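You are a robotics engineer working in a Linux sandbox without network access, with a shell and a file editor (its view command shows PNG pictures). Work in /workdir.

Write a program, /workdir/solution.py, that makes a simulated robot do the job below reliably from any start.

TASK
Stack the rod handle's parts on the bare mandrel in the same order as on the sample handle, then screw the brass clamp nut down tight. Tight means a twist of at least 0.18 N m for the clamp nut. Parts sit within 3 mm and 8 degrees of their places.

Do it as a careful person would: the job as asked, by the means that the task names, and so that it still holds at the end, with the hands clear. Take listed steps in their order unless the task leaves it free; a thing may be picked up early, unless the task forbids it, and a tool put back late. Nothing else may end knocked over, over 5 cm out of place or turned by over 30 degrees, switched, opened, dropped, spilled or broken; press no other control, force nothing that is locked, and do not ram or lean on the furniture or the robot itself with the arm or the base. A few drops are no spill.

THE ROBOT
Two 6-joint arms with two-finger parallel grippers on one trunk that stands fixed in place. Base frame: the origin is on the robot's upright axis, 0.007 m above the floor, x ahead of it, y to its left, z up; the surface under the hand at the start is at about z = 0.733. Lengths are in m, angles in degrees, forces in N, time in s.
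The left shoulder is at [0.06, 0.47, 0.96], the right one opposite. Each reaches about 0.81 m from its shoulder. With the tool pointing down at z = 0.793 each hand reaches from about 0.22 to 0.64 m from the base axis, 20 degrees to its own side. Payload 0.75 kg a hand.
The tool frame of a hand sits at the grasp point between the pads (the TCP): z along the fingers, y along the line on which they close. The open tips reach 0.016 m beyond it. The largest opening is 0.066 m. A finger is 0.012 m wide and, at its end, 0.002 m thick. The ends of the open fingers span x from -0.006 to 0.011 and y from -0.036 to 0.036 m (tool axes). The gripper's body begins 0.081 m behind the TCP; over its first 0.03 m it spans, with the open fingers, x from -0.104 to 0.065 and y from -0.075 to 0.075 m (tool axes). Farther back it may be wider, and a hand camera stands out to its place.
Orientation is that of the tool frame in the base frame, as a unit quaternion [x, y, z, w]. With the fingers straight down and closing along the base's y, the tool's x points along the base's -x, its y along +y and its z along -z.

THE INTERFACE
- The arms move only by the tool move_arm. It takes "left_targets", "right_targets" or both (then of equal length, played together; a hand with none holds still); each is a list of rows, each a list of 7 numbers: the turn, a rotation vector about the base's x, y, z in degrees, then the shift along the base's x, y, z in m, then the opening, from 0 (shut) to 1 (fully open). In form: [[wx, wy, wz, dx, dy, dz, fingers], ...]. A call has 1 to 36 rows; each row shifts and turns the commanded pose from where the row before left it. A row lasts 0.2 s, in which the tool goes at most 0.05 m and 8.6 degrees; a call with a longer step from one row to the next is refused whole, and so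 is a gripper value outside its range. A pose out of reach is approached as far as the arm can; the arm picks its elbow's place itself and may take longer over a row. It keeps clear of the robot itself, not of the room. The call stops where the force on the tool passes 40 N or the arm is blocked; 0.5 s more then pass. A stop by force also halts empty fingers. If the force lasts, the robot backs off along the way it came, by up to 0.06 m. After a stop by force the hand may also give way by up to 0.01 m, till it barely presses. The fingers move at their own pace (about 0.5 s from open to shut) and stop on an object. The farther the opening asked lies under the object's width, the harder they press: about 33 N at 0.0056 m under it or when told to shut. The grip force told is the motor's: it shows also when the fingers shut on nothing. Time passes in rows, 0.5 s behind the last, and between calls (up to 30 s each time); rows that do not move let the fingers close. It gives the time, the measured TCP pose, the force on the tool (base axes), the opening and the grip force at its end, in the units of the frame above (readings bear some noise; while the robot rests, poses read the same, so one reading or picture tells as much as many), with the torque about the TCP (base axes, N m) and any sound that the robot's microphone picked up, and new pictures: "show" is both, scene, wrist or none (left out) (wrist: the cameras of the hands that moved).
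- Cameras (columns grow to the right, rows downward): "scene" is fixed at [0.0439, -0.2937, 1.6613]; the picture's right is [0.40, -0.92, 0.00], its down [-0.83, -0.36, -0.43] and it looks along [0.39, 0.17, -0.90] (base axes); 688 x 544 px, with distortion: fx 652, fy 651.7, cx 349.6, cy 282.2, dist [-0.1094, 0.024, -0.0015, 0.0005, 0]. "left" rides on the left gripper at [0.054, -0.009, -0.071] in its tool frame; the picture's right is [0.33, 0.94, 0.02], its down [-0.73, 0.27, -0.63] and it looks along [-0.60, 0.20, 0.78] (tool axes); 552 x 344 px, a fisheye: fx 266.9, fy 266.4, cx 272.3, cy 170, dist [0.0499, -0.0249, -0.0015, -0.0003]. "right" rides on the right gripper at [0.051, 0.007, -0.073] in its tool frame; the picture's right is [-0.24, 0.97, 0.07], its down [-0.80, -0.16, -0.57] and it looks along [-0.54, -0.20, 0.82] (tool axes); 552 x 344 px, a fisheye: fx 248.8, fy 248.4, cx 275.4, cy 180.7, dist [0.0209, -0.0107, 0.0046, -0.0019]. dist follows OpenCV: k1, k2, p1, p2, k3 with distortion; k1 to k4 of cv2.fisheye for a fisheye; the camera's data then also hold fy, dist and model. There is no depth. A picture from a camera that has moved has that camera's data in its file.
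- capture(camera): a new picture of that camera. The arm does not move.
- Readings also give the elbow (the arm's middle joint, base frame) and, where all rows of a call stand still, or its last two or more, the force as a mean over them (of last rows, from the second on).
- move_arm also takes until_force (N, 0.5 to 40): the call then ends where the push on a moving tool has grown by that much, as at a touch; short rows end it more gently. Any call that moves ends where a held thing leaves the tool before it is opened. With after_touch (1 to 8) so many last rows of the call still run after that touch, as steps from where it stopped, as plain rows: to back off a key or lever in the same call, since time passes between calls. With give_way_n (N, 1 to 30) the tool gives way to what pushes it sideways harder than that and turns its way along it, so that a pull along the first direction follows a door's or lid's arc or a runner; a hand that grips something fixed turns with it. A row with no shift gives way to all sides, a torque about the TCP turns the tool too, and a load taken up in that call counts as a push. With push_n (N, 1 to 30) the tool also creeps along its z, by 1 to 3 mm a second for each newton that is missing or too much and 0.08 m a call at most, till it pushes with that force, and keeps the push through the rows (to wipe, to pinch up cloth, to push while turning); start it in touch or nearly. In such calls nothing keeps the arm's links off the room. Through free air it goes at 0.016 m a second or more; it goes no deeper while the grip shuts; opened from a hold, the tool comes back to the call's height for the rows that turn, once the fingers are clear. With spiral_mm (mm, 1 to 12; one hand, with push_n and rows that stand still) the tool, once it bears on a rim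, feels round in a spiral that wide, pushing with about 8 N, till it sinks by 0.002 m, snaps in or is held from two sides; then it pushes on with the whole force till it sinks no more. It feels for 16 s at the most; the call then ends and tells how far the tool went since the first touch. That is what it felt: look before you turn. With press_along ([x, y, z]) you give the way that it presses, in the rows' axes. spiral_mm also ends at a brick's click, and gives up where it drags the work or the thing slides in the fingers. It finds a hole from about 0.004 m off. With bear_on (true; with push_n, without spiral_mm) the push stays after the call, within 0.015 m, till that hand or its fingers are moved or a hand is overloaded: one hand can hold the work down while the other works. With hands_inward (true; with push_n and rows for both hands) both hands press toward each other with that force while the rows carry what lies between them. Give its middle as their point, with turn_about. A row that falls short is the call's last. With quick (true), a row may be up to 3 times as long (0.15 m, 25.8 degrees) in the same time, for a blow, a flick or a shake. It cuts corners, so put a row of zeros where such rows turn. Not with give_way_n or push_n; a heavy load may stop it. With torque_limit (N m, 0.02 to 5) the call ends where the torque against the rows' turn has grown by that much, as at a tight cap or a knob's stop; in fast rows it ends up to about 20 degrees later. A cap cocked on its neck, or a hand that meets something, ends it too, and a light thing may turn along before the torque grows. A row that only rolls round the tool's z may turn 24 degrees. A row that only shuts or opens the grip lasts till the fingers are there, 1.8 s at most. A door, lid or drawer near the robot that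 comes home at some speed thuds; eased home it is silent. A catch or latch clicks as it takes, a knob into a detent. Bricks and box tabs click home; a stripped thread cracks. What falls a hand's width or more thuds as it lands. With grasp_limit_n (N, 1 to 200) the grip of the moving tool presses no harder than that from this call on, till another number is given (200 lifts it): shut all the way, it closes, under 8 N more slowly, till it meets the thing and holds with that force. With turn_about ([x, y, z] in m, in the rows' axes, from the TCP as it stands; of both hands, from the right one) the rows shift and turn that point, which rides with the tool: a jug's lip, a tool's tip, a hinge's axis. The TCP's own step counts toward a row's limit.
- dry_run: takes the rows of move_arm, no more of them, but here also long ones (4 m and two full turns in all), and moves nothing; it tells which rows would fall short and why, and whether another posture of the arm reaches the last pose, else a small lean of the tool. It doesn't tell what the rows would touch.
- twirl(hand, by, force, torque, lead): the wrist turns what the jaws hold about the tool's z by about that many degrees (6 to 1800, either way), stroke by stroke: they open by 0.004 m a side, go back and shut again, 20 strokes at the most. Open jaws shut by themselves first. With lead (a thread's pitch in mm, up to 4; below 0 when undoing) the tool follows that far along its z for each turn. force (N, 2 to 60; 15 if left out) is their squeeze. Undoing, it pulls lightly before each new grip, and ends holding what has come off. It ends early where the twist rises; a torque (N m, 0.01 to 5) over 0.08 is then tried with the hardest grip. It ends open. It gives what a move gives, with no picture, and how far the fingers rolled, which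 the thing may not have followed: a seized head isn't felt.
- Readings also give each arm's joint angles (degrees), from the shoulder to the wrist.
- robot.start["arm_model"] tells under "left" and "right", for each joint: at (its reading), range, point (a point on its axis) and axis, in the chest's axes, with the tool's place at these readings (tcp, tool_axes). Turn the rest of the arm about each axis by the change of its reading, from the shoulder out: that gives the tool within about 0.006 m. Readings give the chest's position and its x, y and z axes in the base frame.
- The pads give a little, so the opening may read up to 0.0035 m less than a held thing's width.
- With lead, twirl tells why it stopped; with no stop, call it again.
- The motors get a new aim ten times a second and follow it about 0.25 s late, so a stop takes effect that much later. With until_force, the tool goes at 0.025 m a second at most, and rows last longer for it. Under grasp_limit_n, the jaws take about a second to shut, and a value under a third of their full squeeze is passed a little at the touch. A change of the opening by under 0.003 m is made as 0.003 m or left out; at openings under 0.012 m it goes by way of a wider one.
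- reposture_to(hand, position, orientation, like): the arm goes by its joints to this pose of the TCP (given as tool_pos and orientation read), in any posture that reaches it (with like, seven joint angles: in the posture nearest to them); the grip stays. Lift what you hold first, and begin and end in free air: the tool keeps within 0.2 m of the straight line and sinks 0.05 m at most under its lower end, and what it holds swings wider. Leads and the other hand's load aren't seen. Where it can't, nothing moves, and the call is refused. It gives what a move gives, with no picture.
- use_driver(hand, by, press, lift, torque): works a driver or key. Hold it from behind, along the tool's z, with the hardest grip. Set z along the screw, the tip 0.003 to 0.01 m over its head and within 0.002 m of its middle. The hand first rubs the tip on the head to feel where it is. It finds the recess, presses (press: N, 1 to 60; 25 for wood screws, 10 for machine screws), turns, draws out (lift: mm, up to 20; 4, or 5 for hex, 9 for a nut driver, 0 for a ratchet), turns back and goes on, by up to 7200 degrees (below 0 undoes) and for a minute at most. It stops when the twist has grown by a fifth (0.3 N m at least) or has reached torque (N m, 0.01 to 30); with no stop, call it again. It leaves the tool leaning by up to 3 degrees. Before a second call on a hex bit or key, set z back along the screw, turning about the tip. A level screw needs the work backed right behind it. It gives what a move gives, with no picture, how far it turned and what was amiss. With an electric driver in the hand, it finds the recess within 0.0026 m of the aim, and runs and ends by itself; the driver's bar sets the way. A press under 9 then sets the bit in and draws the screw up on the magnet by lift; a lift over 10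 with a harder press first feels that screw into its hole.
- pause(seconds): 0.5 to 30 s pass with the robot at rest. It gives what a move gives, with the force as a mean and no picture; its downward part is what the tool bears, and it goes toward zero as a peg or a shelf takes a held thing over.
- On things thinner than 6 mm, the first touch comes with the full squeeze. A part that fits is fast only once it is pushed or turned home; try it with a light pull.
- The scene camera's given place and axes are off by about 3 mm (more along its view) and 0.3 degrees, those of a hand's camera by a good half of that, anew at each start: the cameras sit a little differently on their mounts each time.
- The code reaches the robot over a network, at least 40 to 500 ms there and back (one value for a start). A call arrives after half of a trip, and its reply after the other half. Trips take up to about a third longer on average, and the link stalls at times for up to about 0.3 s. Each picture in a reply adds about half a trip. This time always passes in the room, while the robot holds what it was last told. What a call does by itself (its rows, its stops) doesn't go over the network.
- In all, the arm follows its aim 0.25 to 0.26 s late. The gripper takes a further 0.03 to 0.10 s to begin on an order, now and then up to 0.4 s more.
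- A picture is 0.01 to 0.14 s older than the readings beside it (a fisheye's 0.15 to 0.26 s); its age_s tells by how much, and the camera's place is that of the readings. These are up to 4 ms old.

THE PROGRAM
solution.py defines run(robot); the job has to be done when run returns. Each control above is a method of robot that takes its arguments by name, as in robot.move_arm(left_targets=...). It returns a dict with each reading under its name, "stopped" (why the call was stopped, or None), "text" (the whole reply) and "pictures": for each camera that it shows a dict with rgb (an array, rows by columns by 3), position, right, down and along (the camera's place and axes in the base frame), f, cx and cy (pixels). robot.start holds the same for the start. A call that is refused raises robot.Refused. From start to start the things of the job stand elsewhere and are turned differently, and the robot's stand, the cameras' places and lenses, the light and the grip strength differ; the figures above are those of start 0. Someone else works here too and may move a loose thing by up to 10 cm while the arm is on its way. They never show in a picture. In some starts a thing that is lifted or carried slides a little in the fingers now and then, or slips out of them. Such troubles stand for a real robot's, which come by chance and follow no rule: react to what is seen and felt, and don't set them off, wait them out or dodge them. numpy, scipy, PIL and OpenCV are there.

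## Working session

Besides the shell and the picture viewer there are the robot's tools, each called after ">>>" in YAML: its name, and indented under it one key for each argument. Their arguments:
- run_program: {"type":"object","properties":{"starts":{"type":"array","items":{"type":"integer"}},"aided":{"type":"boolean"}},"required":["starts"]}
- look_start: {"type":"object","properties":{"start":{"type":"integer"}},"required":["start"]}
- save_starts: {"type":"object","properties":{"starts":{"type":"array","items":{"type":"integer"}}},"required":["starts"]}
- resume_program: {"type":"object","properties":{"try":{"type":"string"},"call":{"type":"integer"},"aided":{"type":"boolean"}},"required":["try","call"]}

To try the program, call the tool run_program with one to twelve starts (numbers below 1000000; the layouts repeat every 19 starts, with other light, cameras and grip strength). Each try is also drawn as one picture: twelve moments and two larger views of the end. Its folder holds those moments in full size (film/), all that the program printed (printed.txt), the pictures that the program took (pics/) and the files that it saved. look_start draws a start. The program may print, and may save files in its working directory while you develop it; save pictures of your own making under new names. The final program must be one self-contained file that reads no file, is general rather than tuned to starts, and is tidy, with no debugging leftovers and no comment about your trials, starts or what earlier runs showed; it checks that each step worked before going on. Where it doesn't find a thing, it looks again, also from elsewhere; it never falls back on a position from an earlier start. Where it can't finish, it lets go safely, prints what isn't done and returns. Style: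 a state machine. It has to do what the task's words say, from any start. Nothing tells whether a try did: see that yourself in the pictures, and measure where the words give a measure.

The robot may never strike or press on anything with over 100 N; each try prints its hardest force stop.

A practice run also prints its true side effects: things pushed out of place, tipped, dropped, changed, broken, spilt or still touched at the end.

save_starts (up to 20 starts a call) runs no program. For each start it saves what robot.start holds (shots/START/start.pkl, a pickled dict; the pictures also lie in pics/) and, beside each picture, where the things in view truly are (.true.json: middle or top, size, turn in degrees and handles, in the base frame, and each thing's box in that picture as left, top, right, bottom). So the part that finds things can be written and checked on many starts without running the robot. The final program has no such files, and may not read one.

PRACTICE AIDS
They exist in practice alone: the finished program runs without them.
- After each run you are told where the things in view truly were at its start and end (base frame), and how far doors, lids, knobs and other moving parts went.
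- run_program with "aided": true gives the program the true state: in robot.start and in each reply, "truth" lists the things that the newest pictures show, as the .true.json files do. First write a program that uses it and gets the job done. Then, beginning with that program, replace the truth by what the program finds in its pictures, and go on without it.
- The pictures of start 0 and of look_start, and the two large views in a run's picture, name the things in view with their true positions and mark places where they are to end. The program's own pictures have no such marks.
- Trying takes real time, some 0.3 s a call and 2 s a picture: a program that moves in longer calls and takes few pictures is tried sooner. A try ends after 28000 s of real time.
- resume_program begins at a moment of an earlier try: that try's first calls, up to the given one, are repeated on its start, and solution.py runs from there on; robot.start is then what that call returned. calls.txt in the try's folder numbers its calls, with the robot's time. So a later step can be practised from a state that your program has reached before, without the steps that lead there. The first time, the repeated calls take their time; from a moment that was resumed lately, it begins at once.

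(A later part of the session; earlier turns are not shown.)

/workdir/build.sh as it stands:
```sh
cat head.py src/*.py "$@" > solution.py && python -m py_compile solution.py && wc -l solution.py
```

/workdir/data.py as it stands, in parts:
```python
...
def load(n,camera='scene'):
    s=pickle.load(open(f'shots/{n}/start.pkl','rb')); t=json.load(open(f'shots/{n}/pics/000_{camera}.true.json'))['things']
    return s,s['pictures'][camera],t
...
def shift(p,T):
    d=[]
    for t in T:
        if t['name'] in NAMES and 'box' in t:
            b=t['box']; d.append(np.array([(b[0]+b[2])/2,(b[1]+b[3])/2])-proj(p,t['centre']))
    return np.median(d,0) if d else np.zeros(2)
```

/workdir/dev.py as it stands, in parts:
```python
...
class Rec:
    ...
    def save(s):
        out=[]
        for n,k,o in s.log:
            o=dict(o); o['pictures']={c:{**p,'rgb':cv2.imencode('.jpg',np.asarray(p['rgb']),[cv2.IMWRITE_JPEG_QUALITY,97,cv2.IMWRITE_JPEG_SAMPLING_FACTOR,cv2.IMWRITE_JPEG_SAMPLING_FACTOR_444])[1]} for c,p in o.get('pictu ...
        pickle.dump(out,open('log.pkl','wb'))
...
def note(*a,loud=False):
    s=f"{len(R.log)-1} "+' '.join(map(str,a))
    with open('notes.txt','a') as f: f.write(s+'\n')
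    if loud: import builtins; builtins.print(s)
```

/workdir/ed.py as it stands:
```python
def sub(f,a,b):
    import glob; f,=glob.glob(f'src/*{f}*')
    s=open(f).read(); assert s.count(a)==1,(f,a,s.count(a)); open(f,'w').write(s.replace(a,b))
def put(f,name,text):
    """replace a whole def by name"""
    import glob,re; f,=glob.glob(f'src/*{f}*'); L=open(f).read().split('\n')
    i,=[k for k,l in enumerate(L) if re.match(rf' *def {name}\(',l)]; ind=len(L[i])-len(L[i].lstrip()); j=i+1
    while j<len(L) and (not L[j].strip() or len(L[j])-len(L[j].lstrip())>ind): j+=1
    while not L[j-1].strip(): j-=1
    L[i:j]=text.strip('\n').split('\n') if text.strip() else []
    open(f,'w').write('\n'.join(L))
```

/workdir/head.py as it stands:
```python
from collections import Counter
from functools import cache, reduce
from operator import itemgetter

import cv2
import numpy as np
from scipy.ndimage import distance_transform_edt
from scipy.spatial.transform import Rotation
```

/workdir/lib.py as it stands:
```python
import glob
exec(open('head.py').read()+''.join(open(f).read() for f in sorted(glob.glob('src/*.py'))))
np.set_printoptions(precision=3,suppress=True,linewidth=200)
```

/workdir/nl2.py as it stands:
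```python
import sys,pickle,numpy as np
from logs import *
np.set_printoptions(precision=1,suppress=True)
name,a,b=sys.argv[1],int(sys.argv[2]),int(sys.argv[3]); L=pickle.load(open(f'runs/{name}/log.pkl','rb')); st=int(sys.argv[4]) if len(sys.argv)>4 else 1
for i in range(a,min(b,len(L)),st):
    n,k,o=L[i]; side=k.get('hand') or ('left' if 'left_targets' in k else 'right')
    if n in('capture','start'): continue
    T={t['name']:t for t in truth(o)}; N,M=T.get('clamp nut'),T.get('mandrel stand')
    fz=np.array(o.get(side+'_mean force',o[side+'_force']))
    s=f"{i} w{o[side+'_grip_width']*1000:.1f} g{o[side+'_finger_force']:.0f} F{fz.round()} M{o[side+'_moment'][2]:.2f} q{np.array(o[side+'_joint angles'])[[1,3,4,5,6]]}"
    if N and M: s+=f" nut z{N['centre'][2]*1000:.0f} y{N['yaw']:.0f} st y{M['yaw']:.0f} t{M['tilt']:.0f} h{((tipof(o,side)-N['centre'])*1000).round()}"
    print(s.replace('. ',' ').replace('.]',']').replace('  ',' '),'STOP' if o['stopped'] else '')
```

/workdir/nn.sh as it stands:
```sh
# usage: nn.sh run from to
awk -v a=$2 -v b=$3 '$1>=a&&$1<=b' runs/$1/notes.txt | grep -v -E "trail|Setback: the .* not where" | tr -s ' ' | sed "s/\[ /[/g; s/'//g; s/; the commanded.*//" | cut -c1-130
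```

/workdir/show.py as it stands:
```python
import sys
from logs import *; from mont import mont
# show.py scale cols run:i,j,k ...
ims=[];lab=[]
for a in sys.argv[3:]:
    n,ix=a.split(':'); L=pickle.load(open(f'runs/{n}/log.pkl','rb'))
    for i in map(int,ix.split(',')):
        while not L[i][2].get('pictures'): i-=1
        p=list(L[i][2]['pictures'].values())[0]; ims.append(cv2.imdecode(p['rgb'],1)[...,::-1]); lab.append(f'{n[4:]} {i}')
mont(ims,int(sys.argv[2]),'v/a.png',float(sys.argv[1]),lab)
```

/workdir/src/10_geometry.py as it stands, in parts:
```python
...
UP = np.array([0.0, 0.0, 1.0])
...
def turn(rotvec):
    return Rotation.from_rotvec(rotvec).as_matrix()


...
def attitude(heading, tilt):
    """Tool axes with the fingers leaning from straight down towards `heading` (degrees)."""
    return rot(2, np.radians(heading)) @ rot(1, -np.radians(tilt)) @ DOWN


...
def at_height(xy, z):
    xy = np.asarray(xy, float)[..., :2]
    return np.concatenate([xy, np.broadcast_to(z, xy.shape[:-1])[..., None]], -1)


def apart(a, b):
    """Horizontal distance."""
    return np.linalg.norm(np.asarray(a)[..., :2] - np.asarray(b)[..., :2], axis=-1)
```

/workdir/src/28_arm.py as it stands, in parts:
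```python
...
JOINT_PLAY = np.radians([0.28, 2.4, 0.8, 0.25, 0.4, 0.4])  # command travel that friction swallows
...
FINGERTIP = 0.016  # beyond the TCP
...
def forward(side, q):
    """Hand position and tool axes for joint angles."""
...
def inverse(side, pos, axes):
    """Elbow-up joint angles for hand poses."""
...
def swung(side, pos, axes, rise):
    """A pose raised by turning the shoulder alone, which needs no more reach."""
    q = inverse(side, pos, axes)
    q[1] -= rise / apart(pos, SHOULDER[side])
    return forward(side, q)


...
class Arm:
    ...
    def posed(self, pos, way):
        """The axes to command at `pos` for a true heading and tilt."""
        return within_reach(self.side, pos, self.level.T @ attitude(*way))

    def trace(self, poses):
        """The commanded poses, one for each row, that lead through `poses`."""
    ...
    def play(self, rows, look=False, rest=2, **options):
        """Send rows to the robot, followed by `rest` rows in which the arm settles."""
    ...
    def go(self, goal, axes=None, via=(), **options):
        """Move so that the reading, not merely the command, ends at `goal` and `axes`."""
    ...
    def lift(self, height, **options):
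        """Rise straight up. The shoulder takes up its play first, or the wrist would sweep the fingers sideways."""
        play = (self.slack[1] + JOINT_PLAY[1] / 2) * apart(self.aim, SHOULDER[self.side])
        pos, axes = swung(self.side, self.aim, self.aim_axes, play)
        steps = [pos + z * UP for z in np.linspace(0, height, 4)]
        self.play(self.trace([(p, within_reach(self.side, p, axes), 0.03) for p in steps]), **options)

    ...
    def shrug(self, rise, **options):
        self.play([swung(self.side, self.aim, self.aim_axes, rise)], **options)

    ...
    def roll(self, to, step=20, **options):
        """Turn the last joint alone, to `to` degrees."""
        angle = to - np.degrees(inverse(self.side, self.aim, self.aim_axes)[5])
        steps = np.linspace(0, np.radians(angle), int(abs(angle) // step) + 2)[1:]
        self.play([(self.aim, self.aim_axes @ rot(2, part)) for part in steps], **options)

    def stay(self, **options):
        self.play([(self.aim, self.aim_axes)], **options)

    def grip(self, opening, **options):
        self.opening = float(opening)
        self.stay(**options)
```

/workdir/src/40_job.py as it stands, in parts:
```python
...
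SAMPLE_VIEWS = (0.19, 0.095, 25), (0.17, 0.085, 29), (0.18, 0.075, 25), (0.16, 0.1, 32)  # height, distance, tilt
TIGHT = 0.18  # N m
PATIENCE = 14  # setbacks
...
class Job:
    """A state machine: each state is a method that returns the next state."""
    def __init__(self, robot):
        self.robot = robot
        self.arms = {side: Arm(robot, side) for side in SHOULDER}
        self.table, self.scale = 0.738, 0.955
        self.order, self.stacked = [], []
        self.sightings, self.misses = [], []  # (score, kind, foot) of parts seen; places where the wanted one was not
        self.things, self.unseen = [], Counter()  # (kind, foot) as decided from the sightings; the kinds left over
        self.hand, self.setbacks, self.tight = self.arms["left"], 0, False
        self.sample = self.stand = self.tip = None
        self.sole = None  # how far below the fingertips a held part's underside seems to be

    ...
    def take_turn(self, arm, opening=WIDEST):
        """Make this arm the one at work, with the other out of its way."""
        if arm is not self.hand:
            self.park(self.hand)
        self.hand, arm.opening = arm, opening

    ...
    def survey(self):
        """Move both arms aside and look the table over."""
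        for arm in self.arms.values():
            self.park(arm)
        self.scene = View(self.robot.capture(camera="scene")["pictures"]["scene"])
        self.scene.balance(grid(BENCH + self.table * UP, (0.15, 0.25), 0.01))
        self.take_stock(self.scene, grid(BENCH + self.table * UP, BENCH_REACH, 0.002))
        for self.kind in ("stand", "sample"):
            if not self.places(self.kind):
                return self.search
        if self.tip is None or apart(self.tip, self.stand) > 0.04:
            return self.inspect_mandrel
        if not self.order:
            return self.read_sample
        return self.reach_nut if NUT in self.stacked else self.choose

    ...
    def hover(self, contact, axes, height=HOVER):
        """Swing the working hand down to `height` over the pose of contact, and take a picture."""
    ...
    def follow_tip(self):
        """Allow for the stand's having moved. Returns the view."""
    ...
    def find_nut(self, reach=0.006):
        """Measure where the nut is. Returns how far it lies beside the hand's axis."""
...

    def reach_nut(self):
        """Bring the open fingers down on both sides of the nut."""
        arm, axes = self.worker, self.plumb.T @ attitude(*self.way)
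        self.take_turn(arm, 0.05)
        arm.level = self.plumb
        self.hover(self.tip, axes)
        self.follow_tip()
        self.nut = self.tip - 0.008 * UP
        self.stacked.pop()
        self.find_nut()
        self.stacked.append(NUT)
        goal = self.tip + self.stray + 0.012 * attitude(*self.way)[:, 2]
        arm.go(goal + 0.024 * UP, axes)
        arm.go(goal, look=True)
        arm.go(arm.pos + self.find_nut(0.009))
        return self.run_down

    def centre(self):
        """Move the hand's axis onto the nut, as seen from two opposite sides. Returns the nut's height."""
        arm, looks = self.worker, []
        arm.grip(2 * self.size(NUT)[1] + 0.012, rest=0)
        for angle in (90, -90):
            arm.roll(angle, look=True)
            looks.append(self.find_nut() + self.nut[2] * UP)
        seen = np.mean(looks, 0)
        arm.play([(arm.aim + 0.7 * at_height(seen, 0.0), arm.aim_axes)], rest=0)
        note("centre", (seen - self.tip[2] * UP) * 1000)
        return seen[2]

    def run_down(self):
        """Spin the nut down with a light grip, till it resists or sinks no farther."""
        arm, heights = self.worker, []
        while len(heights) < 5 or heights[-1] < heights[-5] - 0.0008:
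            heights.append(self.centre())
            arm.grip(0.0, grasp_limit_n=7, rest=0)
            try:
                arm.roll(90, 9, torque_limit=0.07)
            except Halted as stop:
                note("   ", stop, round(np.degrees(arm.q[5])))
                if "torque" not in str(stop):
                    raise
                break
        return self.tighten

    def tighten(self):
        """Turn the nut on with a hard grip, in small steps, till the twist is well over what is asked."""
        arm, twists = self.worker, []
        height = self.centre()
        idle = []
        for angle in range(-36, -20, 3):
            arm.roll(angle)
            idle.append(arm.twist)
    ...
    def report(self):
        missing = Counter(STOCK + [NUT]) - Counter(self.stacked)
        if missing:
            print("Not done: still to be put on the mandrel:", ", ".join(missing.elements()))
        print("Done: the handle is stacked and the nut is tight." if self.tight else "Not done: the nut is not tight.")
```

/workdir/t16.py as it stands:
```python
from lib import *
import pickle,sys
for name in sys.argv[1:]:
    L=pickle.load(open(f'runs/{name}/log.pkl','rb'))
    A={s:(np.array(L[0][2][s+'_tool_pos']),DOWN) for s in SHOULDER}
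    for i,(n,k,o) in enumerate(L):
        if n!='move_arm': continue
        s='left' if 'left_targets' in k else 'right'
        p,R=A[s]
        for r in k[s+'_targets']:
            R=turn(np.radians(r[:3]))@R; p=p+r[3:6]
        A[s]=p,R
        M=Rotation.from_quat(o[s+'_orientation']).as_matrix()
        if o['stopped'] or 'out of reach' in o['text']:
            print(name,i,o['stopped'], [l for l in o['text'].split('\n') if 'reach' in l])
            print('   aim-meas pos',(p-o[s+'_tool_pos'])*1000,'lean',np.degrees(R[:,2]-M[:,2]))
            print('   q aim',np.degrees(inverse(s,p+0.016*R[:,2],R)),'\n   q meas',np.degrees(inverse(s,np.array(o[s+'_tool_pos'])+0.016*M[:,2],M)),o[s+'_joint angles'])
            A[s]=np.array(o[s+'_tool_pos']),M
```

```bash
cd /workdir && cat cases/*.txt; cat > e.py <<'E'
from ed import *
sub('arm','''    def stay(self, **options):''','''    def half_turn(self, to, **options):
        """Roll half a turn. Where other joints stir with it, the commanded axis lies elsewhere than thought."""
        before = self.q
        self.roll(to, **options)
        tcp = self.aim - FINGERTIP * self.aim_axes[:, 2]
        leaned = self.aim_axes @ turn(1e-4 * np.eye(3))
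        q = inverse(self.side, tcp + FINGERTIP * leaned[..., 2], leaned)
        lean = np.linalg.lstsq((q[:2] - q[2])[:, 2:5].T / 1e-4, (self.q - before)[2:5], rcond=None)[0]
        self.aim_axes = self.aim_axes @ turn([*lean / 2, 0])
        self.aim = tcp + FINGERTIP * self.aim_axes[:, 2]
        note("   sync", np.degrees(lean / 2), np.degrees(self.q - before)[:5])

    def sidle(self, shift):
        """Move a little sideways by the first and the fifth joint alone, which keeps the height."""
        q, joints = inverse(self.side, self.aim, self.aim_axes), [0, 4]
        slopes = (forward(self.side, q + 1e-4 * np.eye(6)[joints])[0] - self.aim)[:, :2] / 1e-4
        change = np.linalg.solve(slopes.T, shift[:2])
        q[joints] += (change + np.sign(change) * JOINT_PLAY[joints] / 2 - self.slack[joints]) * (abs(change) > JOINT_PLAY[joints] / 4)
        self.play([forward(self.side, q)], rest=1)

    def stay(self, **options):''')
put('job','reach_nut','''
    def reach_nut(self):
        """Bring the open fingers down on both sides of the nut, as upright as the arm's reach allows."""
        arm, axes = self.worker, self.plumb.T @ attitude(*self.way)
        self.take_turn(arm, 0.05)
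        arm.level = self.plumb
        self.hover(self.tip, axes)
        arm.roll(90)
        for angle in (-90, 90):
            arm.half_turn(angle)
        arm.roll(0)
        self.hover(self.tip, axes)
        self.follow_tip()
        self.nut = self.tip - 0.008 * UP
        goal = self.tip + self.stray - NUT_GRIP * UP
        axes = arm.posed(goal, (self.way[0], 0))
        goal = goal + 0.012 * at_height(self.plumb @ axes[:, 2], 0.0)
        arm.play(arm.trace([(*swung(arm.side, goal, axes, 0.045), 0.01)]))
        arm.go(*swung(arm.side, goal, axes, 0.015), look=True)
        arm.sidle(self.find_nut(0.01))
        arm.shrug(goal[2] - arm.pos[2])
        return self.tighten if self.seated else self.run_down
''')
put('job','centre','''
    def centre(self):
        """Move the hand's axis onto the nut, as seen from two opposite sides. Returns the nut's height."""
        arm = self.worker
        arm.grip(0.045, rest=0)
        arm.roll(90, look=True)
        seen = self.find_nut() + self.nut[2] * UP
        arm.half_turn(-90, look=True)
        seen = (seen + self.find_nut() + self.nut[2] * UP) / 2
        arm.sidle(seen)
        note("centre", (seen - self.tip[2] * UP) * 1000, "hand", round((arm.pos - self.tip)[2] * 1000, 1), np.degrees(arm.level @ arm.axes[:, 2])[:2])
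        return seen[2]
''')
put('job','run_down','''
    def run_down(self):
        """Spin the nut down with a light grip, till it resists or sinks no farther."""
        arm, heights = self.worker, []
        strokes = 1 + int(apart(arm.level @ arm.axes[:, 2], np.zeros(2)) / np.radians(6))  # to each half turn
        while len(heights) < 5 or heights[-1] < heights[-5] - 0.0008:
            heights.append(self.centre())
            for _ in range(strokes):
                arm.roll(-90 / strokes, rest=0)
                arm.grip(0.0, grasp_limit_n=7, rest=0)
                try:
                    arm.roll(90 / strokes, 9, torque_limit=0.07)
                except Halted as stop:
                    note("   ", stop, round(np.degrees(arm.q[5])))
                    if "torque" not in str(stop):
                        raise
                    self.seated = True
                    arm.grip(0.045, rest=0)
                    return self.reach_nut
                arm.grip(0.045, rest=0)
        return self.tighten
''')
sub('job','TIGHT = 0.18','NUT_GRIP = 0.016  # how far below the tip the fingertips go\nTIGHT = 0.18')
sub('job','''        self.sample = self.stand = self.tip = None''','''        self.sample = self.stand = self.tip = None
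        self.seated = False''')
E
python e.py
cat > state.py <<'E'
# state.py run call  -> code that restores the job at a state boundary
import sys,base64,pickle,os
name,i=sys.argv[1],int(sys.argv[2])
snaps=pickle.load(open(f'runs/{name}/snaps.pkl','rb')) if os.path.exists(f'runs/{name}/snaps.pkl') else pickle.load(open(f'cases/{name}.pkl','rb'))[1]
key=[k for k in snaps if k[0]==i]
if not key: sys.exit(str([k for k in snaps if abs(k[0]-i)<40]))
print("import base64\nSTATE=pickle.loads(base64.b64decode(%r))\nFIRST=%r"%(base64.b64encode(pickle.dumps(snaps[key[0]])),key[0][1]))
print(key,file=sys.stderr)
E
cat > exp.py <<'E'
import copy,builtins
def _print(*a):
    note(*[str(x)[:90] for x in a]); builtins.print(len(R.log)-1,*[str(x)[:70] for x in a])
def snap(job): return copy.deepcopy({k:v for k,v in vars(job).items() if k not in('robot','arms','room','worker','hand','scene')}|{'arms':{s:{k:v for k,v in vars(a).items() if k not in('robot','reply')} for s,a in job.arms.items()},'worker':getattr(job,'worker',job.hand).side,'hand':job.hand.side})
def run(robot):
    global R,print
    R=Rec(robot); print=_print; snaps={}
    resumed='STATE' in globals()
    if resumed:
        for s in ('left','right'): robot.start.setdefault('pictures',{}).setdefault(s,{'position':np.zeros(3),'rgb':np.zeros((8,8,3),np.uint8)})
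    job=Job(R); state=job.survey; job.setbacks=globals().get('START_SETBACKS',6)
    if resumed:
        for s,a in STATE.pop('arms').items(): vars(job.arms[s]).update(a)
        job.worker,job.hand=job.arms[STATE.pop('worker')],job.arms[STATE.pop('hand')]; STATE.pop('setbacks'); vars(job).update(STATE); state=getattr(job,FIRST)
    try:
        while state and job.setbacks<PATIENCE+4 and len(R.log)<globals().get('MAX_CALLS',1800):
            snaps[len(R.log)-1,state.__name__]=snap(job)
            try: state=state()
            except (Setback,robot.Refused) as trouble:
                print("Setback:",trouble); job.setbacks+=1; state=job.recover
        job.report()
    finally:
        R.save(); pickle.dump(snaps,open('snaps.pkl','wb'))
E
python state.py 028_start1 520; python state.py 028_start2 1130;  python state.py 028_start2 1057; python state.py 028_start10 760
```

```text
028_start1 114 722 723
028_start2 190 1280 1281
028_start10 142 864 865
import base64
STATE=pickle.loads(base64.b64decode(b'gASVXA0AAAAAAAB9lCiMBXRhYmxllIwWbnVtcHkuX2NvcmUubXVsdGlhcnJheZSMBnNjYWxhcpSTlIwFbnVtcHmUjAVkdHlwZZSTlIwCZjiUiYiHlFKUKEsDjAE8lE5OTkr/////Sv////9LAHSUYkMIxhDFLqCW5z+UhpRSlIwFc2NhbGWUaARoCkMIRSGXw4Q+7T+UhpRSlIwFb3JkZXKUXZQojAlidXR0IHJpbmeUjAlibHVlIHJpbmeUjAlsb25nIGNvcmuUjAlidXJsIHJpbmeUjAhyZWQgcmluZ5SMCXJlZWwgc2VhdJRoF4wKc2hvcnQgY29ya5RoGYwNd2luZGluZyBjaGVja5SMCWNsYW1wIG51dJRljAdzdGFja2VklF2UKGgWaBdoGGgZaBpoG2gXaBxoGWgdaB5ljAlzaWdodGluZ3OUXZQoRz/mr538xGXdjAZib3R0bGWUaAKMDF9yZWNvbnN0cnVjdJSTlGgFjAduZGFycmF5lJOUSwCFlEMBYpSHlFKUKEsBSwOFlGgHjAJmOJSJiIeUUpQoSwNoC05OTkr/////Sv////9LAHSUYolDGEBDP9N7fd0/sYCynJN7rD/GEMUuoJbnP5R0lGKHlEc/41sZndsVYWgjaCVoJ0sAhZRoKYeUUpQoSwFLA4WUaC+JQxjqrBdCITTTP6/UvuJV35k/xhDFLqCW5z+UdJRih5RHP8jQYMz24ZZoI2glaCdLAIWUaCmHlFKUKEsBSwOFlGgviUMYkAUu/Rtd0j/aF2jbMcF0P8UQxS6gluc/lHSUYoeURz/TuY7BxwmdaCNoJWgnSwCFlGgph5RSlChLAUsDhZRoL4lDGLntPxN31ds/zwC8rtGjrj/FEMUuoJbnP5R0lGKHlEc/xAimwOGMb2gjaCVoJ0sAhZRoKYeUUpQoSwFLA4WUaC+JQxgTAiuHFtneP3A3iUFg5bA/xhDFLqCW5z+UdJRih5RHP8L5pUSkffxoI2glaCdLAIWUaCmHlFKUKEsBSwOFlGgviUMYT2MnjtFQ3T8JRvlMAqqTP8YQxS6gluc/lHSUYoeURz/HoUTqzJKsaCNoJWgnSwCFlGgph5RSlChLAUsDhZRoL4lDGKMurnsMFNU/0LLLKb+90D/HEMUuoJbnP5R0lGKHlGWMBm1pc3Nlc5RdlIwGdGhpbmdzlF2UaCNoK4aUYYwGdW5zZWVulIwLY29sbGVjdGlvbnOUjAdDb3VudGVylJOUfZRoI0sAc4WUUpSMCHNldGJhY2tzlEsKjAV0aWdodJSJjAZzYW1wbGWUaCVoJ0sAhZRoKYeUUpQoSwFLA4WUaC+JQxg7dB04Jx3ZP5H+SlnGX8Y/xxDFLqCW5z+UdJR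ijAVzdGFuZJRoJWgnSwCFlGgph5RSlChLAUsDhZRoB4wCZjiUiYiHlFKUKEsDaAtOTk5K/////0r/////SwB0lGKJQxglTjDQXdDSP4B1E+rHjY8/xhDFLqCW5z+UdJRijAN0aXCUaCVoJ0sAhZRoKYeUUpQoSwFLA4WUaC+JQxip9xb0irLSP5rN8Ti9dZY/fCa+ymuq7j+UdJRijARzb2xllGgEaApDCADodS9LAGo/lIaUUpSMBGtpbmSUaGyMA3dheZRoBGgKQwhpcGVw/WJPwJSGlFKUSwCGlIwFcGx1bWKUaCVoJ0sAhZRoKYeUUpQoSwFLA0sDhpRoL4lDSC2oSd9p9e8/iNkC1AGeRL/wT6y73wSqvwggg6TUHEa/PJLsHk797z830K+/GUGavy7bGRbMBKo/7e4hoWdBmj+A2H3+t/LvP5R0lGKMA3JvZJRoJWgnSwCFlGgph5RSlChLAUsDhZRoL4lDGABI3lo5rEo/wA6KPE4PQz+grz9wLk/MP5R0lGKMBXN0cmF5lGglaCdLAIWUaCmHlFKUKEsBSwOFlGgviUMYAKzmkoO0Rb9gB9hD4qxIvwAAALh8EjI+lHSUYowJZ3Jhc3Bfd2F5lF2UKGgEaApDCMf0ok78hWDAlIaUUpRLAGWMBnRhcmdldJRoJWgnSwCFlGgph5RSlChLAUsDhZRoL4lDGDdHJc7HJ9M/BDekqMpWxT84abVlBX7nP5R0lGKMBmNob3NlbpRoJWgnSwCFlGgph5RSlChLAUsDhZRoL4lDGOpthtAWbdM/cxprLuH9wz/GEMUuoJbnP5R0lGKMBGhlbGSUaCVoJ0sAhZRoKYeUUpQoSwFLA4WUaC+JQxhqoyNQ51wlPxvYf9Cn3lW/4ewCM+h/Yz+UdJRiaCVoJ0sAhZRoKYeUUpQoSwFLA4WUaC+JQxjRekPLbquev8ew5N6yVKU/ql37hzX177+UdJRihpSMBHNlYXSUaCVoJ0sAhZRoKYeUUpQoSwFLA4WUaC+JQxjroh6oj+5SPzMByKUFiVK/J8rh3IJS5j6UdJRijARkcm9wlGiIjARhcm1zlH2UKIwEbGVmdJR9lCiMBHNpZGWUaM+MBGF4ZXOUaCVoJ0sAhZRoKYeUUpQoSwFLA0sDhpRoL4lDSEepkCwN9O+/46rsMwmYUj+FayYzG6Orv4Yfo7ZTcGc/PeorIMv77z8XZL4AGlegv92J3NS5mqs/4RDbTz5loL9j3Rqu4O/vv5R0lGKMA3Bvc5RoJWgnSwCFlGgph5RSlChLAUsDhZRoL4lDGNhGI0p3lc4/YXboCBoq4T8t0atW2R7xP5R0lGKMBXdpZHRolEc/o8NhE0BOpYwEcHVzaJRHQAzMzMzMzM2MBXR3aXN0lGgEaApDCJQoP7gErqQ/lIaUUpSMAXGUaCVoJ0sAhZRoKYeUUpQoSwFLBoWUaC+JQzBbbgy1DHXXPy26nDukQOC/XjhVKXpq/z93icnCVHKFv4ED4nkE9Ps/W24MtQx11z+UdJRijANhaW2UaCVoJ0sAhZRoKYeUUpQoSwFLA4WUaC+JQxi4HoXrUbjOP0jhehSuR+E/9ihcj8L18D+UdJRijAhhaW1fYXhlc5RoJWgnSwCFlGgph5RSlChLAUsDSwOGlGgviUNILahJ32n1778IIIOk1BxGvy7bGRbMBKq/iNkC1AGeRD88kuweTv3vP+3uIaFnQZq/8E+su98Eqj830K+/GUGav4DYff638u+/lHSUYowDZXlllGglaCdLAIWUaCmHlFKUKEsBSwOFlGh6iUMY3fQmx5SzqD88tWvYNJB/v8gw8TYnH7e/lHSUYmiKaCVoJ0sAhZRoKYeUUpQoSwFLAoWUaC+JQxAAAAAAAAAAAAAAAAAAAAAAlHSUYowFbGV2ZWyUaJKMBm1pZGRsZZRoBGgKQwgzAcilBYlSv5SGlFKUjAdvcGVuaW5nlEc/o7abz31rmYwFc2xhY2uUaCVoJ0sAhZRoKYeUUpQoSwFLBoWUaC+JQzBfkTMcTwRkP5DW+HOmKFU/9WG3A3GYfD85nVKiRt9hP/VhtwNxmGy/9WG3A3GYbD+UdJRidYwFcmlnaHSUfZQoaNFqFQEAAGjSaCVoJ0sAhZRoKYeUUpQoSwFLA0sDhpRoL4lDSO9Iz3NY/u+/lPulhD7QXT9EsLXJpH6Uv3BlNp712mE/eSkxIaj+7z/fCHHPfWiSv8YL9k41dZQ/wYYprflykr8zORj4CP3vv5R0lGJo2WglaCdLAIWUaCmHlFKUKEsBSwOFlGgviUMYvsNvo9Otzj/8rH3+2krhvwN6rYCpAfE/lHSUYmjgRz+w0bcXWOIZaOFHQApmZmZmZmZo4mgEaApDCFM3reHsZ6K/lIaUUpRo5mg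laCdLAIWUaCmHlFKUKEsBSwaFlGgviUMwJY3j2X861r/tUDz8szPhv0E51nWZDgBAl/8E09s7l7/ofgGdzvn6P4dE50oYV9a/lHSUYmjtaCVoJ0sAhZRoKYeUUpQoSwFLA4WUaC+JQxi4HoXrUbjOP0jhehSuR+G/9ihcj8L18D+UdJRiaPRoJWgnSwCFlGgph5RSlChLAUsDSwOGlGgviUNIGdNS1s3/778uns24uyEmv9Kdp8tYUny/5GU7MDav3z52n+XNVf3vP/NZZmnjHZq/O0RjCYFUfD+vbQr6vR2av26Ktqcj/e+/lHSUYmj7aCVoJ0sAhZRoKYeUUpQoSwFLA4WUaHqJQxhkNWZ5CneoPyIk0DdkvJE/xMFkgUhxtr+UdJRiaIpoJWgnSwCFlGgph5RSlChLAUsChZRoL4lDEAAAAAAAAAAAAAAAAAAAAACUdJRiaggBAABoJWgnSwCFlGgph5RSlChLAUsDSwOGlGgviUNIGdNS1s3/7z/kZTswNq/fvjtEYwmBVHy/Lp7NuLshJr92n+XNVf3vP69tCvq9HZq/0p2ny1hSfD/zWWZp4x2aP26Ktqcj/e8/lHSUYmoJAQAAaARoCkMI5dqrseXrWj+UhpRSlGoNAQAARz+w5WBBiTdMag4BAABoJWgnSwCFlGgph5RSlChLAUsGhZRoL4lDMF+RMxxPBGS/d4nJwlRylb/1YbcDcZh8P+kZiqADWGG/9WG3A3GYbL/1/tW/e5Jnv5R0lGJ1dYwGd29ya2VylGjPjARoYW5klGjPdS4='))
FIRST='reach_nut'[(487, 'release'), (489, 'survey'), (491, 'choose'), (491, 'approach'), (494, 'grasp'), (506, 'thread'), (519, 'release'), (523, 'survey'), (525, 'reach_nut'), (529, 'run_down'), (535, 'tighten')]
[(1133, 'tighten')]
[(1057, 'reach_nut')]
[(730, 'survey'), (732, 'choose'), (732, 'approach'), (735, 'grasp'), (744, 'thread'), (754, 'release'), (759, 'survey'), (761, 'reach_nut'), (765, 'run_down')]
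```

```bash
cd /workdir && cat > e.py <<'E'
from ed import *
sub('arm','''    def half_turn(self''','''    def swivel(self, angle, **options):
        """Turn clockwise, by `angle` degrees, about the true vertical through the TCP."""
        axis = -self.aim_axes @ self.axes.T @ self.level.T @ UP
        turned = [turn(axis * part) @ self.aim_axes for part in np.linspace(0, np.radians(angle), int(abs(angle) // 4) + 2)[1:]]
        self.play([(self.aim + FINGERTIP * (axes - self.aim_axes)[:, 2], axes) for axes in turned], **options)

    def half_turn(self''')
E
python e.py
cat > exp_t.py <<'E'
def _tighten(self):
    arm=self.worker
    self.centre(); self.centre(); arm.roll(0); arm.swivel(-30); arm.swivel(6,look=True); arm.sidle(self.find_nut())
    arm.grip(0.0, grasp_limit_n=60, look=True)
    for k in range(20): arm.swivel(3)
    arm.grip(0.045,look=True)
    arm.lift(0.05)
Job.tighten=_tighten; START_SETBACKS=16
E
python state.py 028_start1 525 > st.py; sh build.sh dev.py st.py exp.py exp_t.py
```

```text
1447 solution.py[(525, 'reach_nut')]
```

```bash
cd /workdir && sed -n '523,528p' runs/028_start1/calls.txt; head -3 runs/028_start1/calls.txt
```

```text
523 897.4 s move_arm
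524 902.1 s move_arm
525 902.3 s capture
526 907.9 s move_arm
527 909.7 s move_arm
528 911.2 s move_arm
1 3.8 s move_arm
2 6.7 s move_arm
3 6.9 s capture
```

>>> resume_program:
  try: "028_start1"
  call: 525
  aided: true

```text
start 1: the program ran to its end; ended at 1036 s after 68 calls; force stops 0; side effects: none; picture: runs/029_start1/film.png
truly, at the start (base frame, m): mandrel stand middle [0.495, -0.032, 0.851], turned -100.0 degrees; butt ring middle [0.403, -0.186, 0.745], turned 86.0 degrees; trim ring middle [0.416, 0.036, 0.743], turned -79.0 degrees; long cork grip middle [0.374, -0.03, 0.761], turned -119.0 degrees; burl ring middle [0.414, -0.073, 0.744], turned -5.0 degrees; trim ring middle [0.399, -0.286, 0.743], turned -75.0 degrees; rod reel seat middle [0.453, -0.29, 0.767], turned -1.0 degrees; trim ring middle [0.452, -0.131, 0.743], turned 85.0 degrees; short cork grip middle [0.48, 0.049, 0.751], turned -9.0 degrees; burl ring middle [0.457, -0.187, 0.744], turned -167.0 degrees; winding check middle [0.524, -0.181, 0.744], turned -33.0 degrees; clamp nut middle [0.346, -0.112, 0.746], turned -76.0 degrees; sample rod handle middle [0.531, 0.113, 0.853], turned -87.0 degrees; lid middle [0.608, -0.029, 0.949], turned -99.0 degrees; water bottle middle [0.608, -0.029, 0.845], turned -99.0 degrees; power switch middle [0.686, -0.524, 0.841], turned to 12.0 degrees (shut -12.0, open 12.0)
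truly, at the end (base frame, m): mandrel stand middle [0.489, -0.031, 0.851], turned -139.0 degrees; butt ring middle [0.489, -0.031, 0.766], turned -80.0 degrees; trim ring middle [0.489, -0.031, 0.902], turned -114.0 degrees; long cork grip middle [0.489, -0.031, 0.802], turned 78.0 degrees; burl ring middle [0.49, -0.031, 0.935], turned -155.0 degrees; trim ring middle [0.489, -0.031, 0.839], turned -42.0 degrees; rod reel seat middle [0.489, -0.031, 0.87], turned 82.0 degrees; trim ring middle [0.489, -0.031, 0.776], turned 51.0 degrees; short cork grip middle [0.49, -0.031, 0.917], turned 124.0 degrees; burl ring middle [0.489, -0.031, 0.829], turned -176.0 degrees; winding check middle [0.49, -0.031, 0.945], turned -56.0 degrees; clamp nut middle [0.489, -0.031, 0.965], turned 38.0 degrees
truly, parts that move: power switch turns from -12 (shut) to 12 (open) degrees: 12 at the start, 12 to 12 on the way, 12 at the end; jog button slides from 0 (shut) to 4 (open) mm: -0 at the start, -0 to -0 on the way, -0 at the end; speed dial turns from 0 (shut) to 240 (open) degrees: 0 at the start, 0 to 0 on the way, 0 at the end
65 Setback: out of reach
68 Not done: the nut is not tight.
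```

```bash
cd /workdir; cat cases/*.txt; sh nn.sh 029_start1 0 100; python nl2.py 029_start1 6 68 | cut -c1-120
```

```text
028_start1 114 722 723
028_start2 190 1280 1281
028_start3 23 66 67
028_start9 83 518 519
028_start10 142 864 865
028_start5 250 1495 1496
028_start7 103 651 652
3 sync [-0.3 -1. ] [-0.6 0.8 -1.6 2.3 1.4]
4 sync [0. 0.] [0. 0.2 -0.2 0. 0.2]
6 tip [2.1 -2.2 0. ] [1. -0.2 0. ] False
8 nut [-1.1 0.3 -4. ] [-3.4 -1.9 -3.5] 0.87
12 nut [-0.3 -1. -8.6] [0.3 -3.3 16.9] 0.87
13 sync [0. 0.] [0.1 0. 0.4 0. -0.2]
13 nut [-2.4 -1. -4.4] [-0.8 -3.2 23.8] 0.79
14 centre [4.7 1.8 -6.5] hand -27.5 [10.2 10.1]
21 stopped in row 6 (right hand): the torque grew by the amount asked
25 sync [-0.6 -1.3] [-0.8 1.5 -3. 3.2 2.5]
26 sync [0.2 -0. ] [-0.1 1.1 -1.4 -0.1 0.9]
28 tip [2.9 2.3 0. ] [2.9 2.7 0. ] False
30 nut [-3.5 -2.1 -4.4] [-3.2 -1.9 13.5] 0.83
34 nut [-2.6 -3.6 -4.8] [-3.6 -6. 8.9] 0.88
35 sync [-0.1 -0. ] [0. 0. -0.4 0.1 0.3]
35 nut [-4.8 -3.3 -4.1] [-5.3 -6. 7.1] 0.73
36 centre [-1. -2.5 -4.4] hand -16.2 [10.5 10.6]
38 nut [-3. -3.6 -5.3] [-2.8 -1. 3.6] 0.85
39 sync [0.1 0. ] [0. 0. 0.3 -0.1 -0.4]
39 nut [-4.9 -3.3 -4. ] [-5.4 -0.6 6.7] 0.71
40 centre [-1.4 2. -4.6] hand -13.9 [10.5 10.7]
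43 nut [-3.1 -1.8 -2.9] [-1.5 -3.5 15.5] 0.92
65 Setback: out of reach
68 Not done: the nut is not tight.
6 w49.6 g0 F[-0 -0 2] M0.00 q[38.4 42.5 2.8 75.2 -0.6] nut z965 y146 st y-100 t0 h[-3 -0 44] 
7 w49.6 g0 F[-8 -8 -3] M-0.03 q[46.8 30.4 2.6 84.2 -0.8] nut z965 y146 st y-100 t0 h[ 1 3 20] 
8 w49.6 g0 F[-7 -7 -2] M-0.03 q[49.1 29.5 2.8 84.2 -0.7] nut z965 y146 st y-100 t0 h[3 4 0] 
9 w49.6 g0 F[ -8 -10 -4] M0.01 q[49.3 29.1 2.7 85 -0.6] nut z965 y146 st y-100 t0 h[ 0 4 -1] 
10 w49.6 g0 F[-6 -7 -2] M0.02 q[50.5 29.4 2.8 84.6 -0.6] nut z965 y146 st y-100 t0 h[ 1  5 -15] 
11 w44.8 g0 F[-7 -7 -2] M0.00 q[50.9 28.6 2.6 85.4 -0.6] nut z965 y146 st y-100 t0 h[ 0  4 -15] 
12 w44.8 g0 F[2 2 1] M0.01 q[51.3 29.5 2.7 84.7 89.9] nut z965 y146 st y-100 t0 h[ 0  4 -25] 
13 w44.8 g0 F[3 2 1] M-0.01 q[ 51.3 29.9  2.7 84.5 -90 ] nut z965 y146 st y-100 t0 h[ -1  4 -27] 
14 w44.8 g0 F[-1 -1 -1] M0.01 q[ 51.3 30.1  2.5 83.3 -90 ] nut z965 y146 st y-100 t0 h[ 4  5 -27] 
15 w44.8 g0 F[-6 -5 -2] M0.01 q[ 51.1 29.4  2.7 83.2 -30.5] nut z965 y146 st y-100 t0 h[ 6  6 -20] 
16 w25.9 g6 F[-2 -1 -1] M0.04 q[ 51.2 29.9  2.8 83.2 -29.8] nut z965 y145 st y-101 t0 h[ 2  9 -25] 
17 w25.9 g6 F[-2 -3 1] M-0.01 q[51.2 29.4 2.5 83.3 29.7] nut z965 y118 st y-101 t0 h[ 8  5 -22] 
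18 w44.8 g0 F[3 2 0] M-0.02 q[51.4 30.2 2.9 82.7 29.7] nut z965 y118 st y-101 t0 h[ 6  6 -28] 
19 w44.8 g0 F[2 2 3] M0.01 q[ 51.2 28.7  2.5 83.7 -29.5] nut z965 y118 st y-101 t0 h[ 8  6 -18] 
20 w24.6 g7 F[1 2 5] M-0.05 q[ 51.1 29  3.1 83.6 -29.9] nut z965 y118 st y-101 t0 h[ 4  9 -18] 
21 w22.7 g6 F[2 4 6] M-0.04 q[50.7 30  2.6 82.4 10.4] nut z965 y95 st y-101 t0 h[ 7  8 -19] STOP
22 w45.4 g0 F[-4 -4 -0] M0.00 q[50.2 29.5 2.7 83.3 10 ] nut z965 y95 st y-101 t0 h[ 5  8 -11] 
23 w50.6 g0 F[-0 0 -0] M-0.05 q[39 39.6 3.1 76.6 -1.3] nut z965 y95 st y-101 t0 h[-1 3 55] 
24 w50.6 g0 F[-8 -8 -4] M-0.02 q[39.8 37.1 1.1 79 90.5] nut z965 y95 st y-101 t0 h[-0 0 59] 
25 w50.6 g0 F[-9 -9 -5] M-0.06 q[ 41.3 34.1  4.3 81.5 -90.5] nut z965 y95 st y-101 t0 h[-2 2 59] 
26 w50.6 g0 F[0 0 1] M-0.01 q[42.4 32.7 4.2 82.4 89.6] nut z965 y95 st y-101 t0 h[-1 2 55] 
27 w50.6 g0 F[-8 -8 -4] M-0.06 q[42.4 32  4.3 83  0.1] nut z965 y95 st y-101 t0 h[-1 2 59] 
28 w50.6 g0 F[2 2 3] M0.01 q[40.6 35.7 2.7 80.3 -0.9] nut z965 y95 st y-101 t0 h[-1 1 57] 
29 w50.6 g0 F[-7 -7 -3] M0.01 q[51.4 18.1 2.6 90.6 -0.8] nut z965 y95 st y-101 t0 h[ 5 6 38] 
30 w50.6 g0 F[10 9 1] M0.01 q[50.4 30  2.6 83.8 -0.7] nut z965 y95 st y-101 t0 h[ 3  5 -17] 
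31 w50.6 g0 F[ 3 3 -1] M0.02 q[50.4 30  2.5 83.4 -0.7] nut z965 y95 st y-101 t0 h[ 4  6 -16] 
32 w50.6 g0 F[-1 -0 -3] M-0.01 q[50.4 30.1 2.6 83.4 -0.7] nut z965 y95 st y-101 t0 h[ 4  6 -16] 
33 w45.4 g0 F[ 4 4 -0] M-0.01 q[50.4 29.6 2.7 83.5 -0.7] nut z965 y95 st y-101 t0 h[ 4  7 -14] 
34 w45.4 g0 F[-1 -1 -3] M0.02 q[50.2 29.7 2.6 83.3 89.4] nut z965 y95 st y-101 t0 h[ 5  7 -13] 
35 w45.4 g0 F[-2 -1 -3] M-0.01 q[ 50.2 29.3  2.7 83.6 -89.9] nut z965 y95 st y-101 t0 h[ 4  8 -10] 
36 w45.4 g0 F[ 9 10 2] M0.00 q[ 50.3 30  2.7 83.8 -90.2] nut z965 y95 st y-101 t0 h[ 4  4 -15] 
37 w45.4 g0 F[9 9 1] M-0.03 q[ 50.3 30  2.7 83.8 -90.2] nut z965 y95 st y-101 t0 h[ 4  4 -15] 
38 w45.4 g0 F[3 3 0] M0.02 q[50.1 28.8 2.7 85.2 89.6] nut z965 y95 st y-101 t0 h[ 3 2 -8] 
39 w45.4 g0 F[ 0 -0 -1] M-0.02 q[ 50.1 29.1  2.6 84.8 -90 ] nut z965 y95 st y-101 t0 h[ 4  2 -10] 
40 w45.4 g0 F[9 8 3] M0.01 q[ 50.2 29.6  2.6 84.1 -90 ] nut z965 y95 st y-101 t0 h[ 3  5 -13] 
41 w45.4 g0 F[6 5 1] M0.07 q[50.2 29.5 2.6 84.2 -0.7] nut z965 y95 st y-101 t0 h[ 2  6 -12] 
42 w45.4 g0 F[-5 -4 -1] M0.04 q[ 53.4 20.5 11  90.5 -31.6] nut z965 y95 st y-101 t0 h[-1 8 5] 
43 w45.4 g0 F[10 9 1] M0.03 q[ 54.2 22.9  9.1 88.5 -26 ] nut z965 y95 st y-101 t0 h[ 2  7 -18] 
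44 w45.4 g0 F[ 3 4 -2] M-0.02 q[ 53.2 24.9  9.1 86.9 -26 ] nut z965 y95 st y-101 t0 h[ 2  8 -17] 
45 w22.1 g22 F[-1 -1 -1] M-0.04 q[ 53.2 25  9.2 86.9 -26 ] nut z965 y95 st y-101 t0 h[ 2  8 -17] 
46 w22.1 g22 F[11 9 2] M0.08 q[ 52.6 26.2  8.6 85.9 -23.1] nut z965 y92 st y-101 t0 h[ 3  8 -17] 
47 w22.1 g22 F[6 5 0] M0.02 q[ 51.9 27.5  7.6 85.2 -19.7] nut z965 y89 st y-103 t0 h[ 3  8 -17] 
48 w22.1 g22 F[10 8 2] M0.08 q[ 51.5 28.2  6.9 84.6 -16.7] nut z965 y86 st y-103 t0 h[ 4  8 -17] 
49 w22.1 g22 F[8 8 1] M0.09 q[ 50.7 29.8  5.9 83.6 -13.4] nut z965 y83 st y-103 t0 h[ 4  7 -18] 
50 w22.1 g22 F[-7 -7 -7] M0.00 q[ 50.6 29.8  5.2 83.9 -10.1] nut z966 y80 st y-104 t0 h[ 4  7 -18] 
51 w22.1 g22 F[-6 -5 -7] M0.05 q[50.6 29.7 4 83.9 -6.9] nut z966 y78 st y-106 t1 h[ 4  7 -18] 
52 w22.1 g22 F[4 3 0] M0.03 q[50.4 30.3 3.5 83.1 -3.8] nut z965 y75 st y-107 t1 h[ 4  6 -18] 
53 w22.1 g22 F[9 9 2] M0.05 q[50.3 30.6 2.3 82.9 -0.4] nut z965 y72 st y-107 t1 h[ 5  6 -18] 
54 w22.1 g21 F[-6 -7 -6] M-0.01 q[50.2 30.7 1.6 83.1 2.8] nut z965 y69 st y-109 t1 h[ 5  6 -18] 
55 w22.1 g23 F[-10 -10 -9] M0.03 q[50.1 30.4 0.5 83.4 6 ] nut z967 y66 st y-112 t0 h[ 5  5 -19] 
56 w22.1 g22 F[-11 -11 -14] M0.02 q[50.4 29 -0.1 84.5 9.3] nut z972 y63 st y-115 t0 h[ 5  5 -19] 
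57 w22.1 g22 F[ -6 -7 -13] M0.06 q[50.5 29.4 -1.1 84.3 12.6] nut z969 y60 st y-118 t0 h[ 6  6 -19] 
58 w22.1 g22 F[-10 -11 -14] M0.02 q[50.6 28.8 -1.6 84.8 15.7] nut z971 y57 st y-121 t0 h[ 5  5 -18] 
59 w22.1 g22 F[-11 -12 -15] M-0.02 q[51.2 27.6 -2.7 85.6 19 ] nut z972 y54 st y-124 t0 h[ 6  5 -19] 
60 w22.1 g22 F[ -4 -5 -11] M-0.01 q[53.4 24.6 -3.6 87.3 22.4] nut z965 y50 st y-127 t0 h[ 6  5 -19] 
61 w22.1 g22 F[ -9 -9 -14] M0.00 q[53.7 22.5 -4.4 88.9 25.4] nut z973 y47 st y-130 t0 h[ 6  4 -19] 
62 w22.1 g21 F[ -1 -1 -10] M0.02 q[53.9 22.7 -4.9 88.8 28.4] nut z970 y44 st y-133 t0 h[ 7  4 -20] 
63 w22.1 g23 F[ -6 -7 -12] M0.01 q[56.4 17.2 -5.6 92.3 31.2] nut z972 y41 st y-136 t0 h[ 7  6 -19] 
64 w22.1 g23 F[-1 -2 -9] M-0.04 q[57.1 17.3 -6.6 92.4 34.6] nut z965 y38 st y-140 t0 h[ 8  4 -20] 
65 w22.1 g22 F[6 6 1] M-0.03 q[56.6 18.2 -6.6 91.8 34.6] nut z965 y38 st y-139 t0 h[ 8  4 -20] 
66 w40.0 g0 F[ 2 1 -2] M0.01 q[56.5 18.1 -6.9 91.7 34.6] nut z965 y38 st y-139 t0 h[ 10  4 -17] 
67 w40.0 g0 F[ 8 10 3] M0.01 q[46.1 26.4 -6.8 84.5 34.6] nut z965 y38 st y-139 t0 h[12 8 53] 
```

```bash
cd /workdir && python t16.py 028_start1 | cut -c1-220 | head -12; python - <<'E'
import pickle,glob,numpy as np
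from lib import *
for s in range(12):
    o=pickle.load(open(f'shots/{s}/start.pkl','rb')); print(s,o['left_orientation'],o['right_orientation'],o['right_joint angles'])
E
python show.py 0.7 3 029_start1:16,20,45
```

```text
028_start1 535 stopped in row 13 (right hand): the torque grew by the amount asked; the commanded pose is now the measured one []
   aim-meas pos [ 0.765  1.24  29.703] lean [1.196 1.085 0.605]
   q aim [44.453 42.585 40.248  2.643 75.667 90.   ] 
   q meas [44.393 43.268 44.288  2.77  72.676 19.401] [44.4, 43.3, 0.0, 44.2, 2.8, 72.8, 19.4]
028_start1 578 stopped in row 14 (right hand): the torque grew by the amount asked; the commanded pose is now the measured one []
   aim-meas pos [-0.943  1.188 10.58 ] lean [0.304 0.937 0.312]
   q aim [44.444 45.775 41.572  2.738 73.709 90.   ] 
   q meas [44.453 46.711 41.644  2.26  73.622 26.685] [44.4, 46.6, 0.0, 41.9, 2.3, 73.5, 26.6]
028_start1 624 stopped in row 16 (right hand): the torque grew by the amount asked; the commanded pose is now the measured one []
   aim-meas pos [ 1.595 -0.628  9.721] lean [0.351 0.68  0.221]
   q aim [44.665 51.111 36.307  2.168 75.918 90.   ] 
   q meas [44.905 51.781 36.74   1.858 75.566 30.07 ] [44.9, 51.9, 0.0, 36.5, 1.8, 75.8, 30.1]
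0 [0.0, 1.0, 0.006, -0.003] [0.0, 1.0, -0.002, -0.004] [39.9, 4.9, 0.0, 91.8, 0.1, 83.9, 39.8]
1 [0.0, 1.0, 0.006, -0.004] [0.0, 1.0, 0.0, -0.004] [16.7, 2.9, 0.0, 98.3, 0.1, 79.2, 16.7]
2 [0.0, 1.0, 0.006, -0.005] [-0.001, 1.0, -0.004, -0.005] [33.6, 8.4, 0.0, 82.5, 0.0, 90.0, 33.5]
3 [0.002, 1.0, 0.005, -0.004] [0.001, 1.0, -0.005, -0.003] [51.2, 13.1, 0.0, 83.3, -0.1, 84.2, 51.2]
4 [0.001, 1.0, 0.003, -0.004] [0.0, 1.0, -0.005, -0.003] [61.6, 25.1, 0.0, 54.0, 0.0, 101.5, 61.5]
5 [0.001, 1.0, 0.005, -0.004] [-0.001, 1.0, -0.003, -0.005] [28.0, 15.6, 0.0, 85.6, 0.0, 79.6, 27.9]
6 [0.001, 1.0, 0.003, -0.005] [-0.001, 1.0, -0.005, -0.003] [63.2, 33.9, 0.0, 44.8, 0.0, 102.0, 63.0]
7 [0.0, 1.0, 0.006, -0.003] [-0.001, 1.0, -0.005, -0.005] [42.3, 14.8, 0.0, 83.1, 0.0, 83.0, 42.2]
8 [0.0, 1.0, 0.005, -0.004] [0.0, 1.0, -0.006, -0.003] [60.3, 15.5, 0.0, 69.0, 0.0, 96.3, 60.3]
9 [0.001, 1.0, 0.005, -0.003] [0.0, 1.0, -0.005, -0.003] [53.6, 25.2, 0.0, 72.0, 0.0, 83.5, 53.5]
10 [0.001, 1.0, 0.006, -0.003] [0.0, 1.0, -0.003, -0.005] [27.7, 6.8, 0.0, 88.9, -0.1, 85.1, 27.7]
11 [0.001, 1.0, 0.004, -0.004] [-0.001, 1.0, -0.006, -0.004] [51.6, 15.3, 0.0, 80.9, 0.0, 84.6, 51.5]
```

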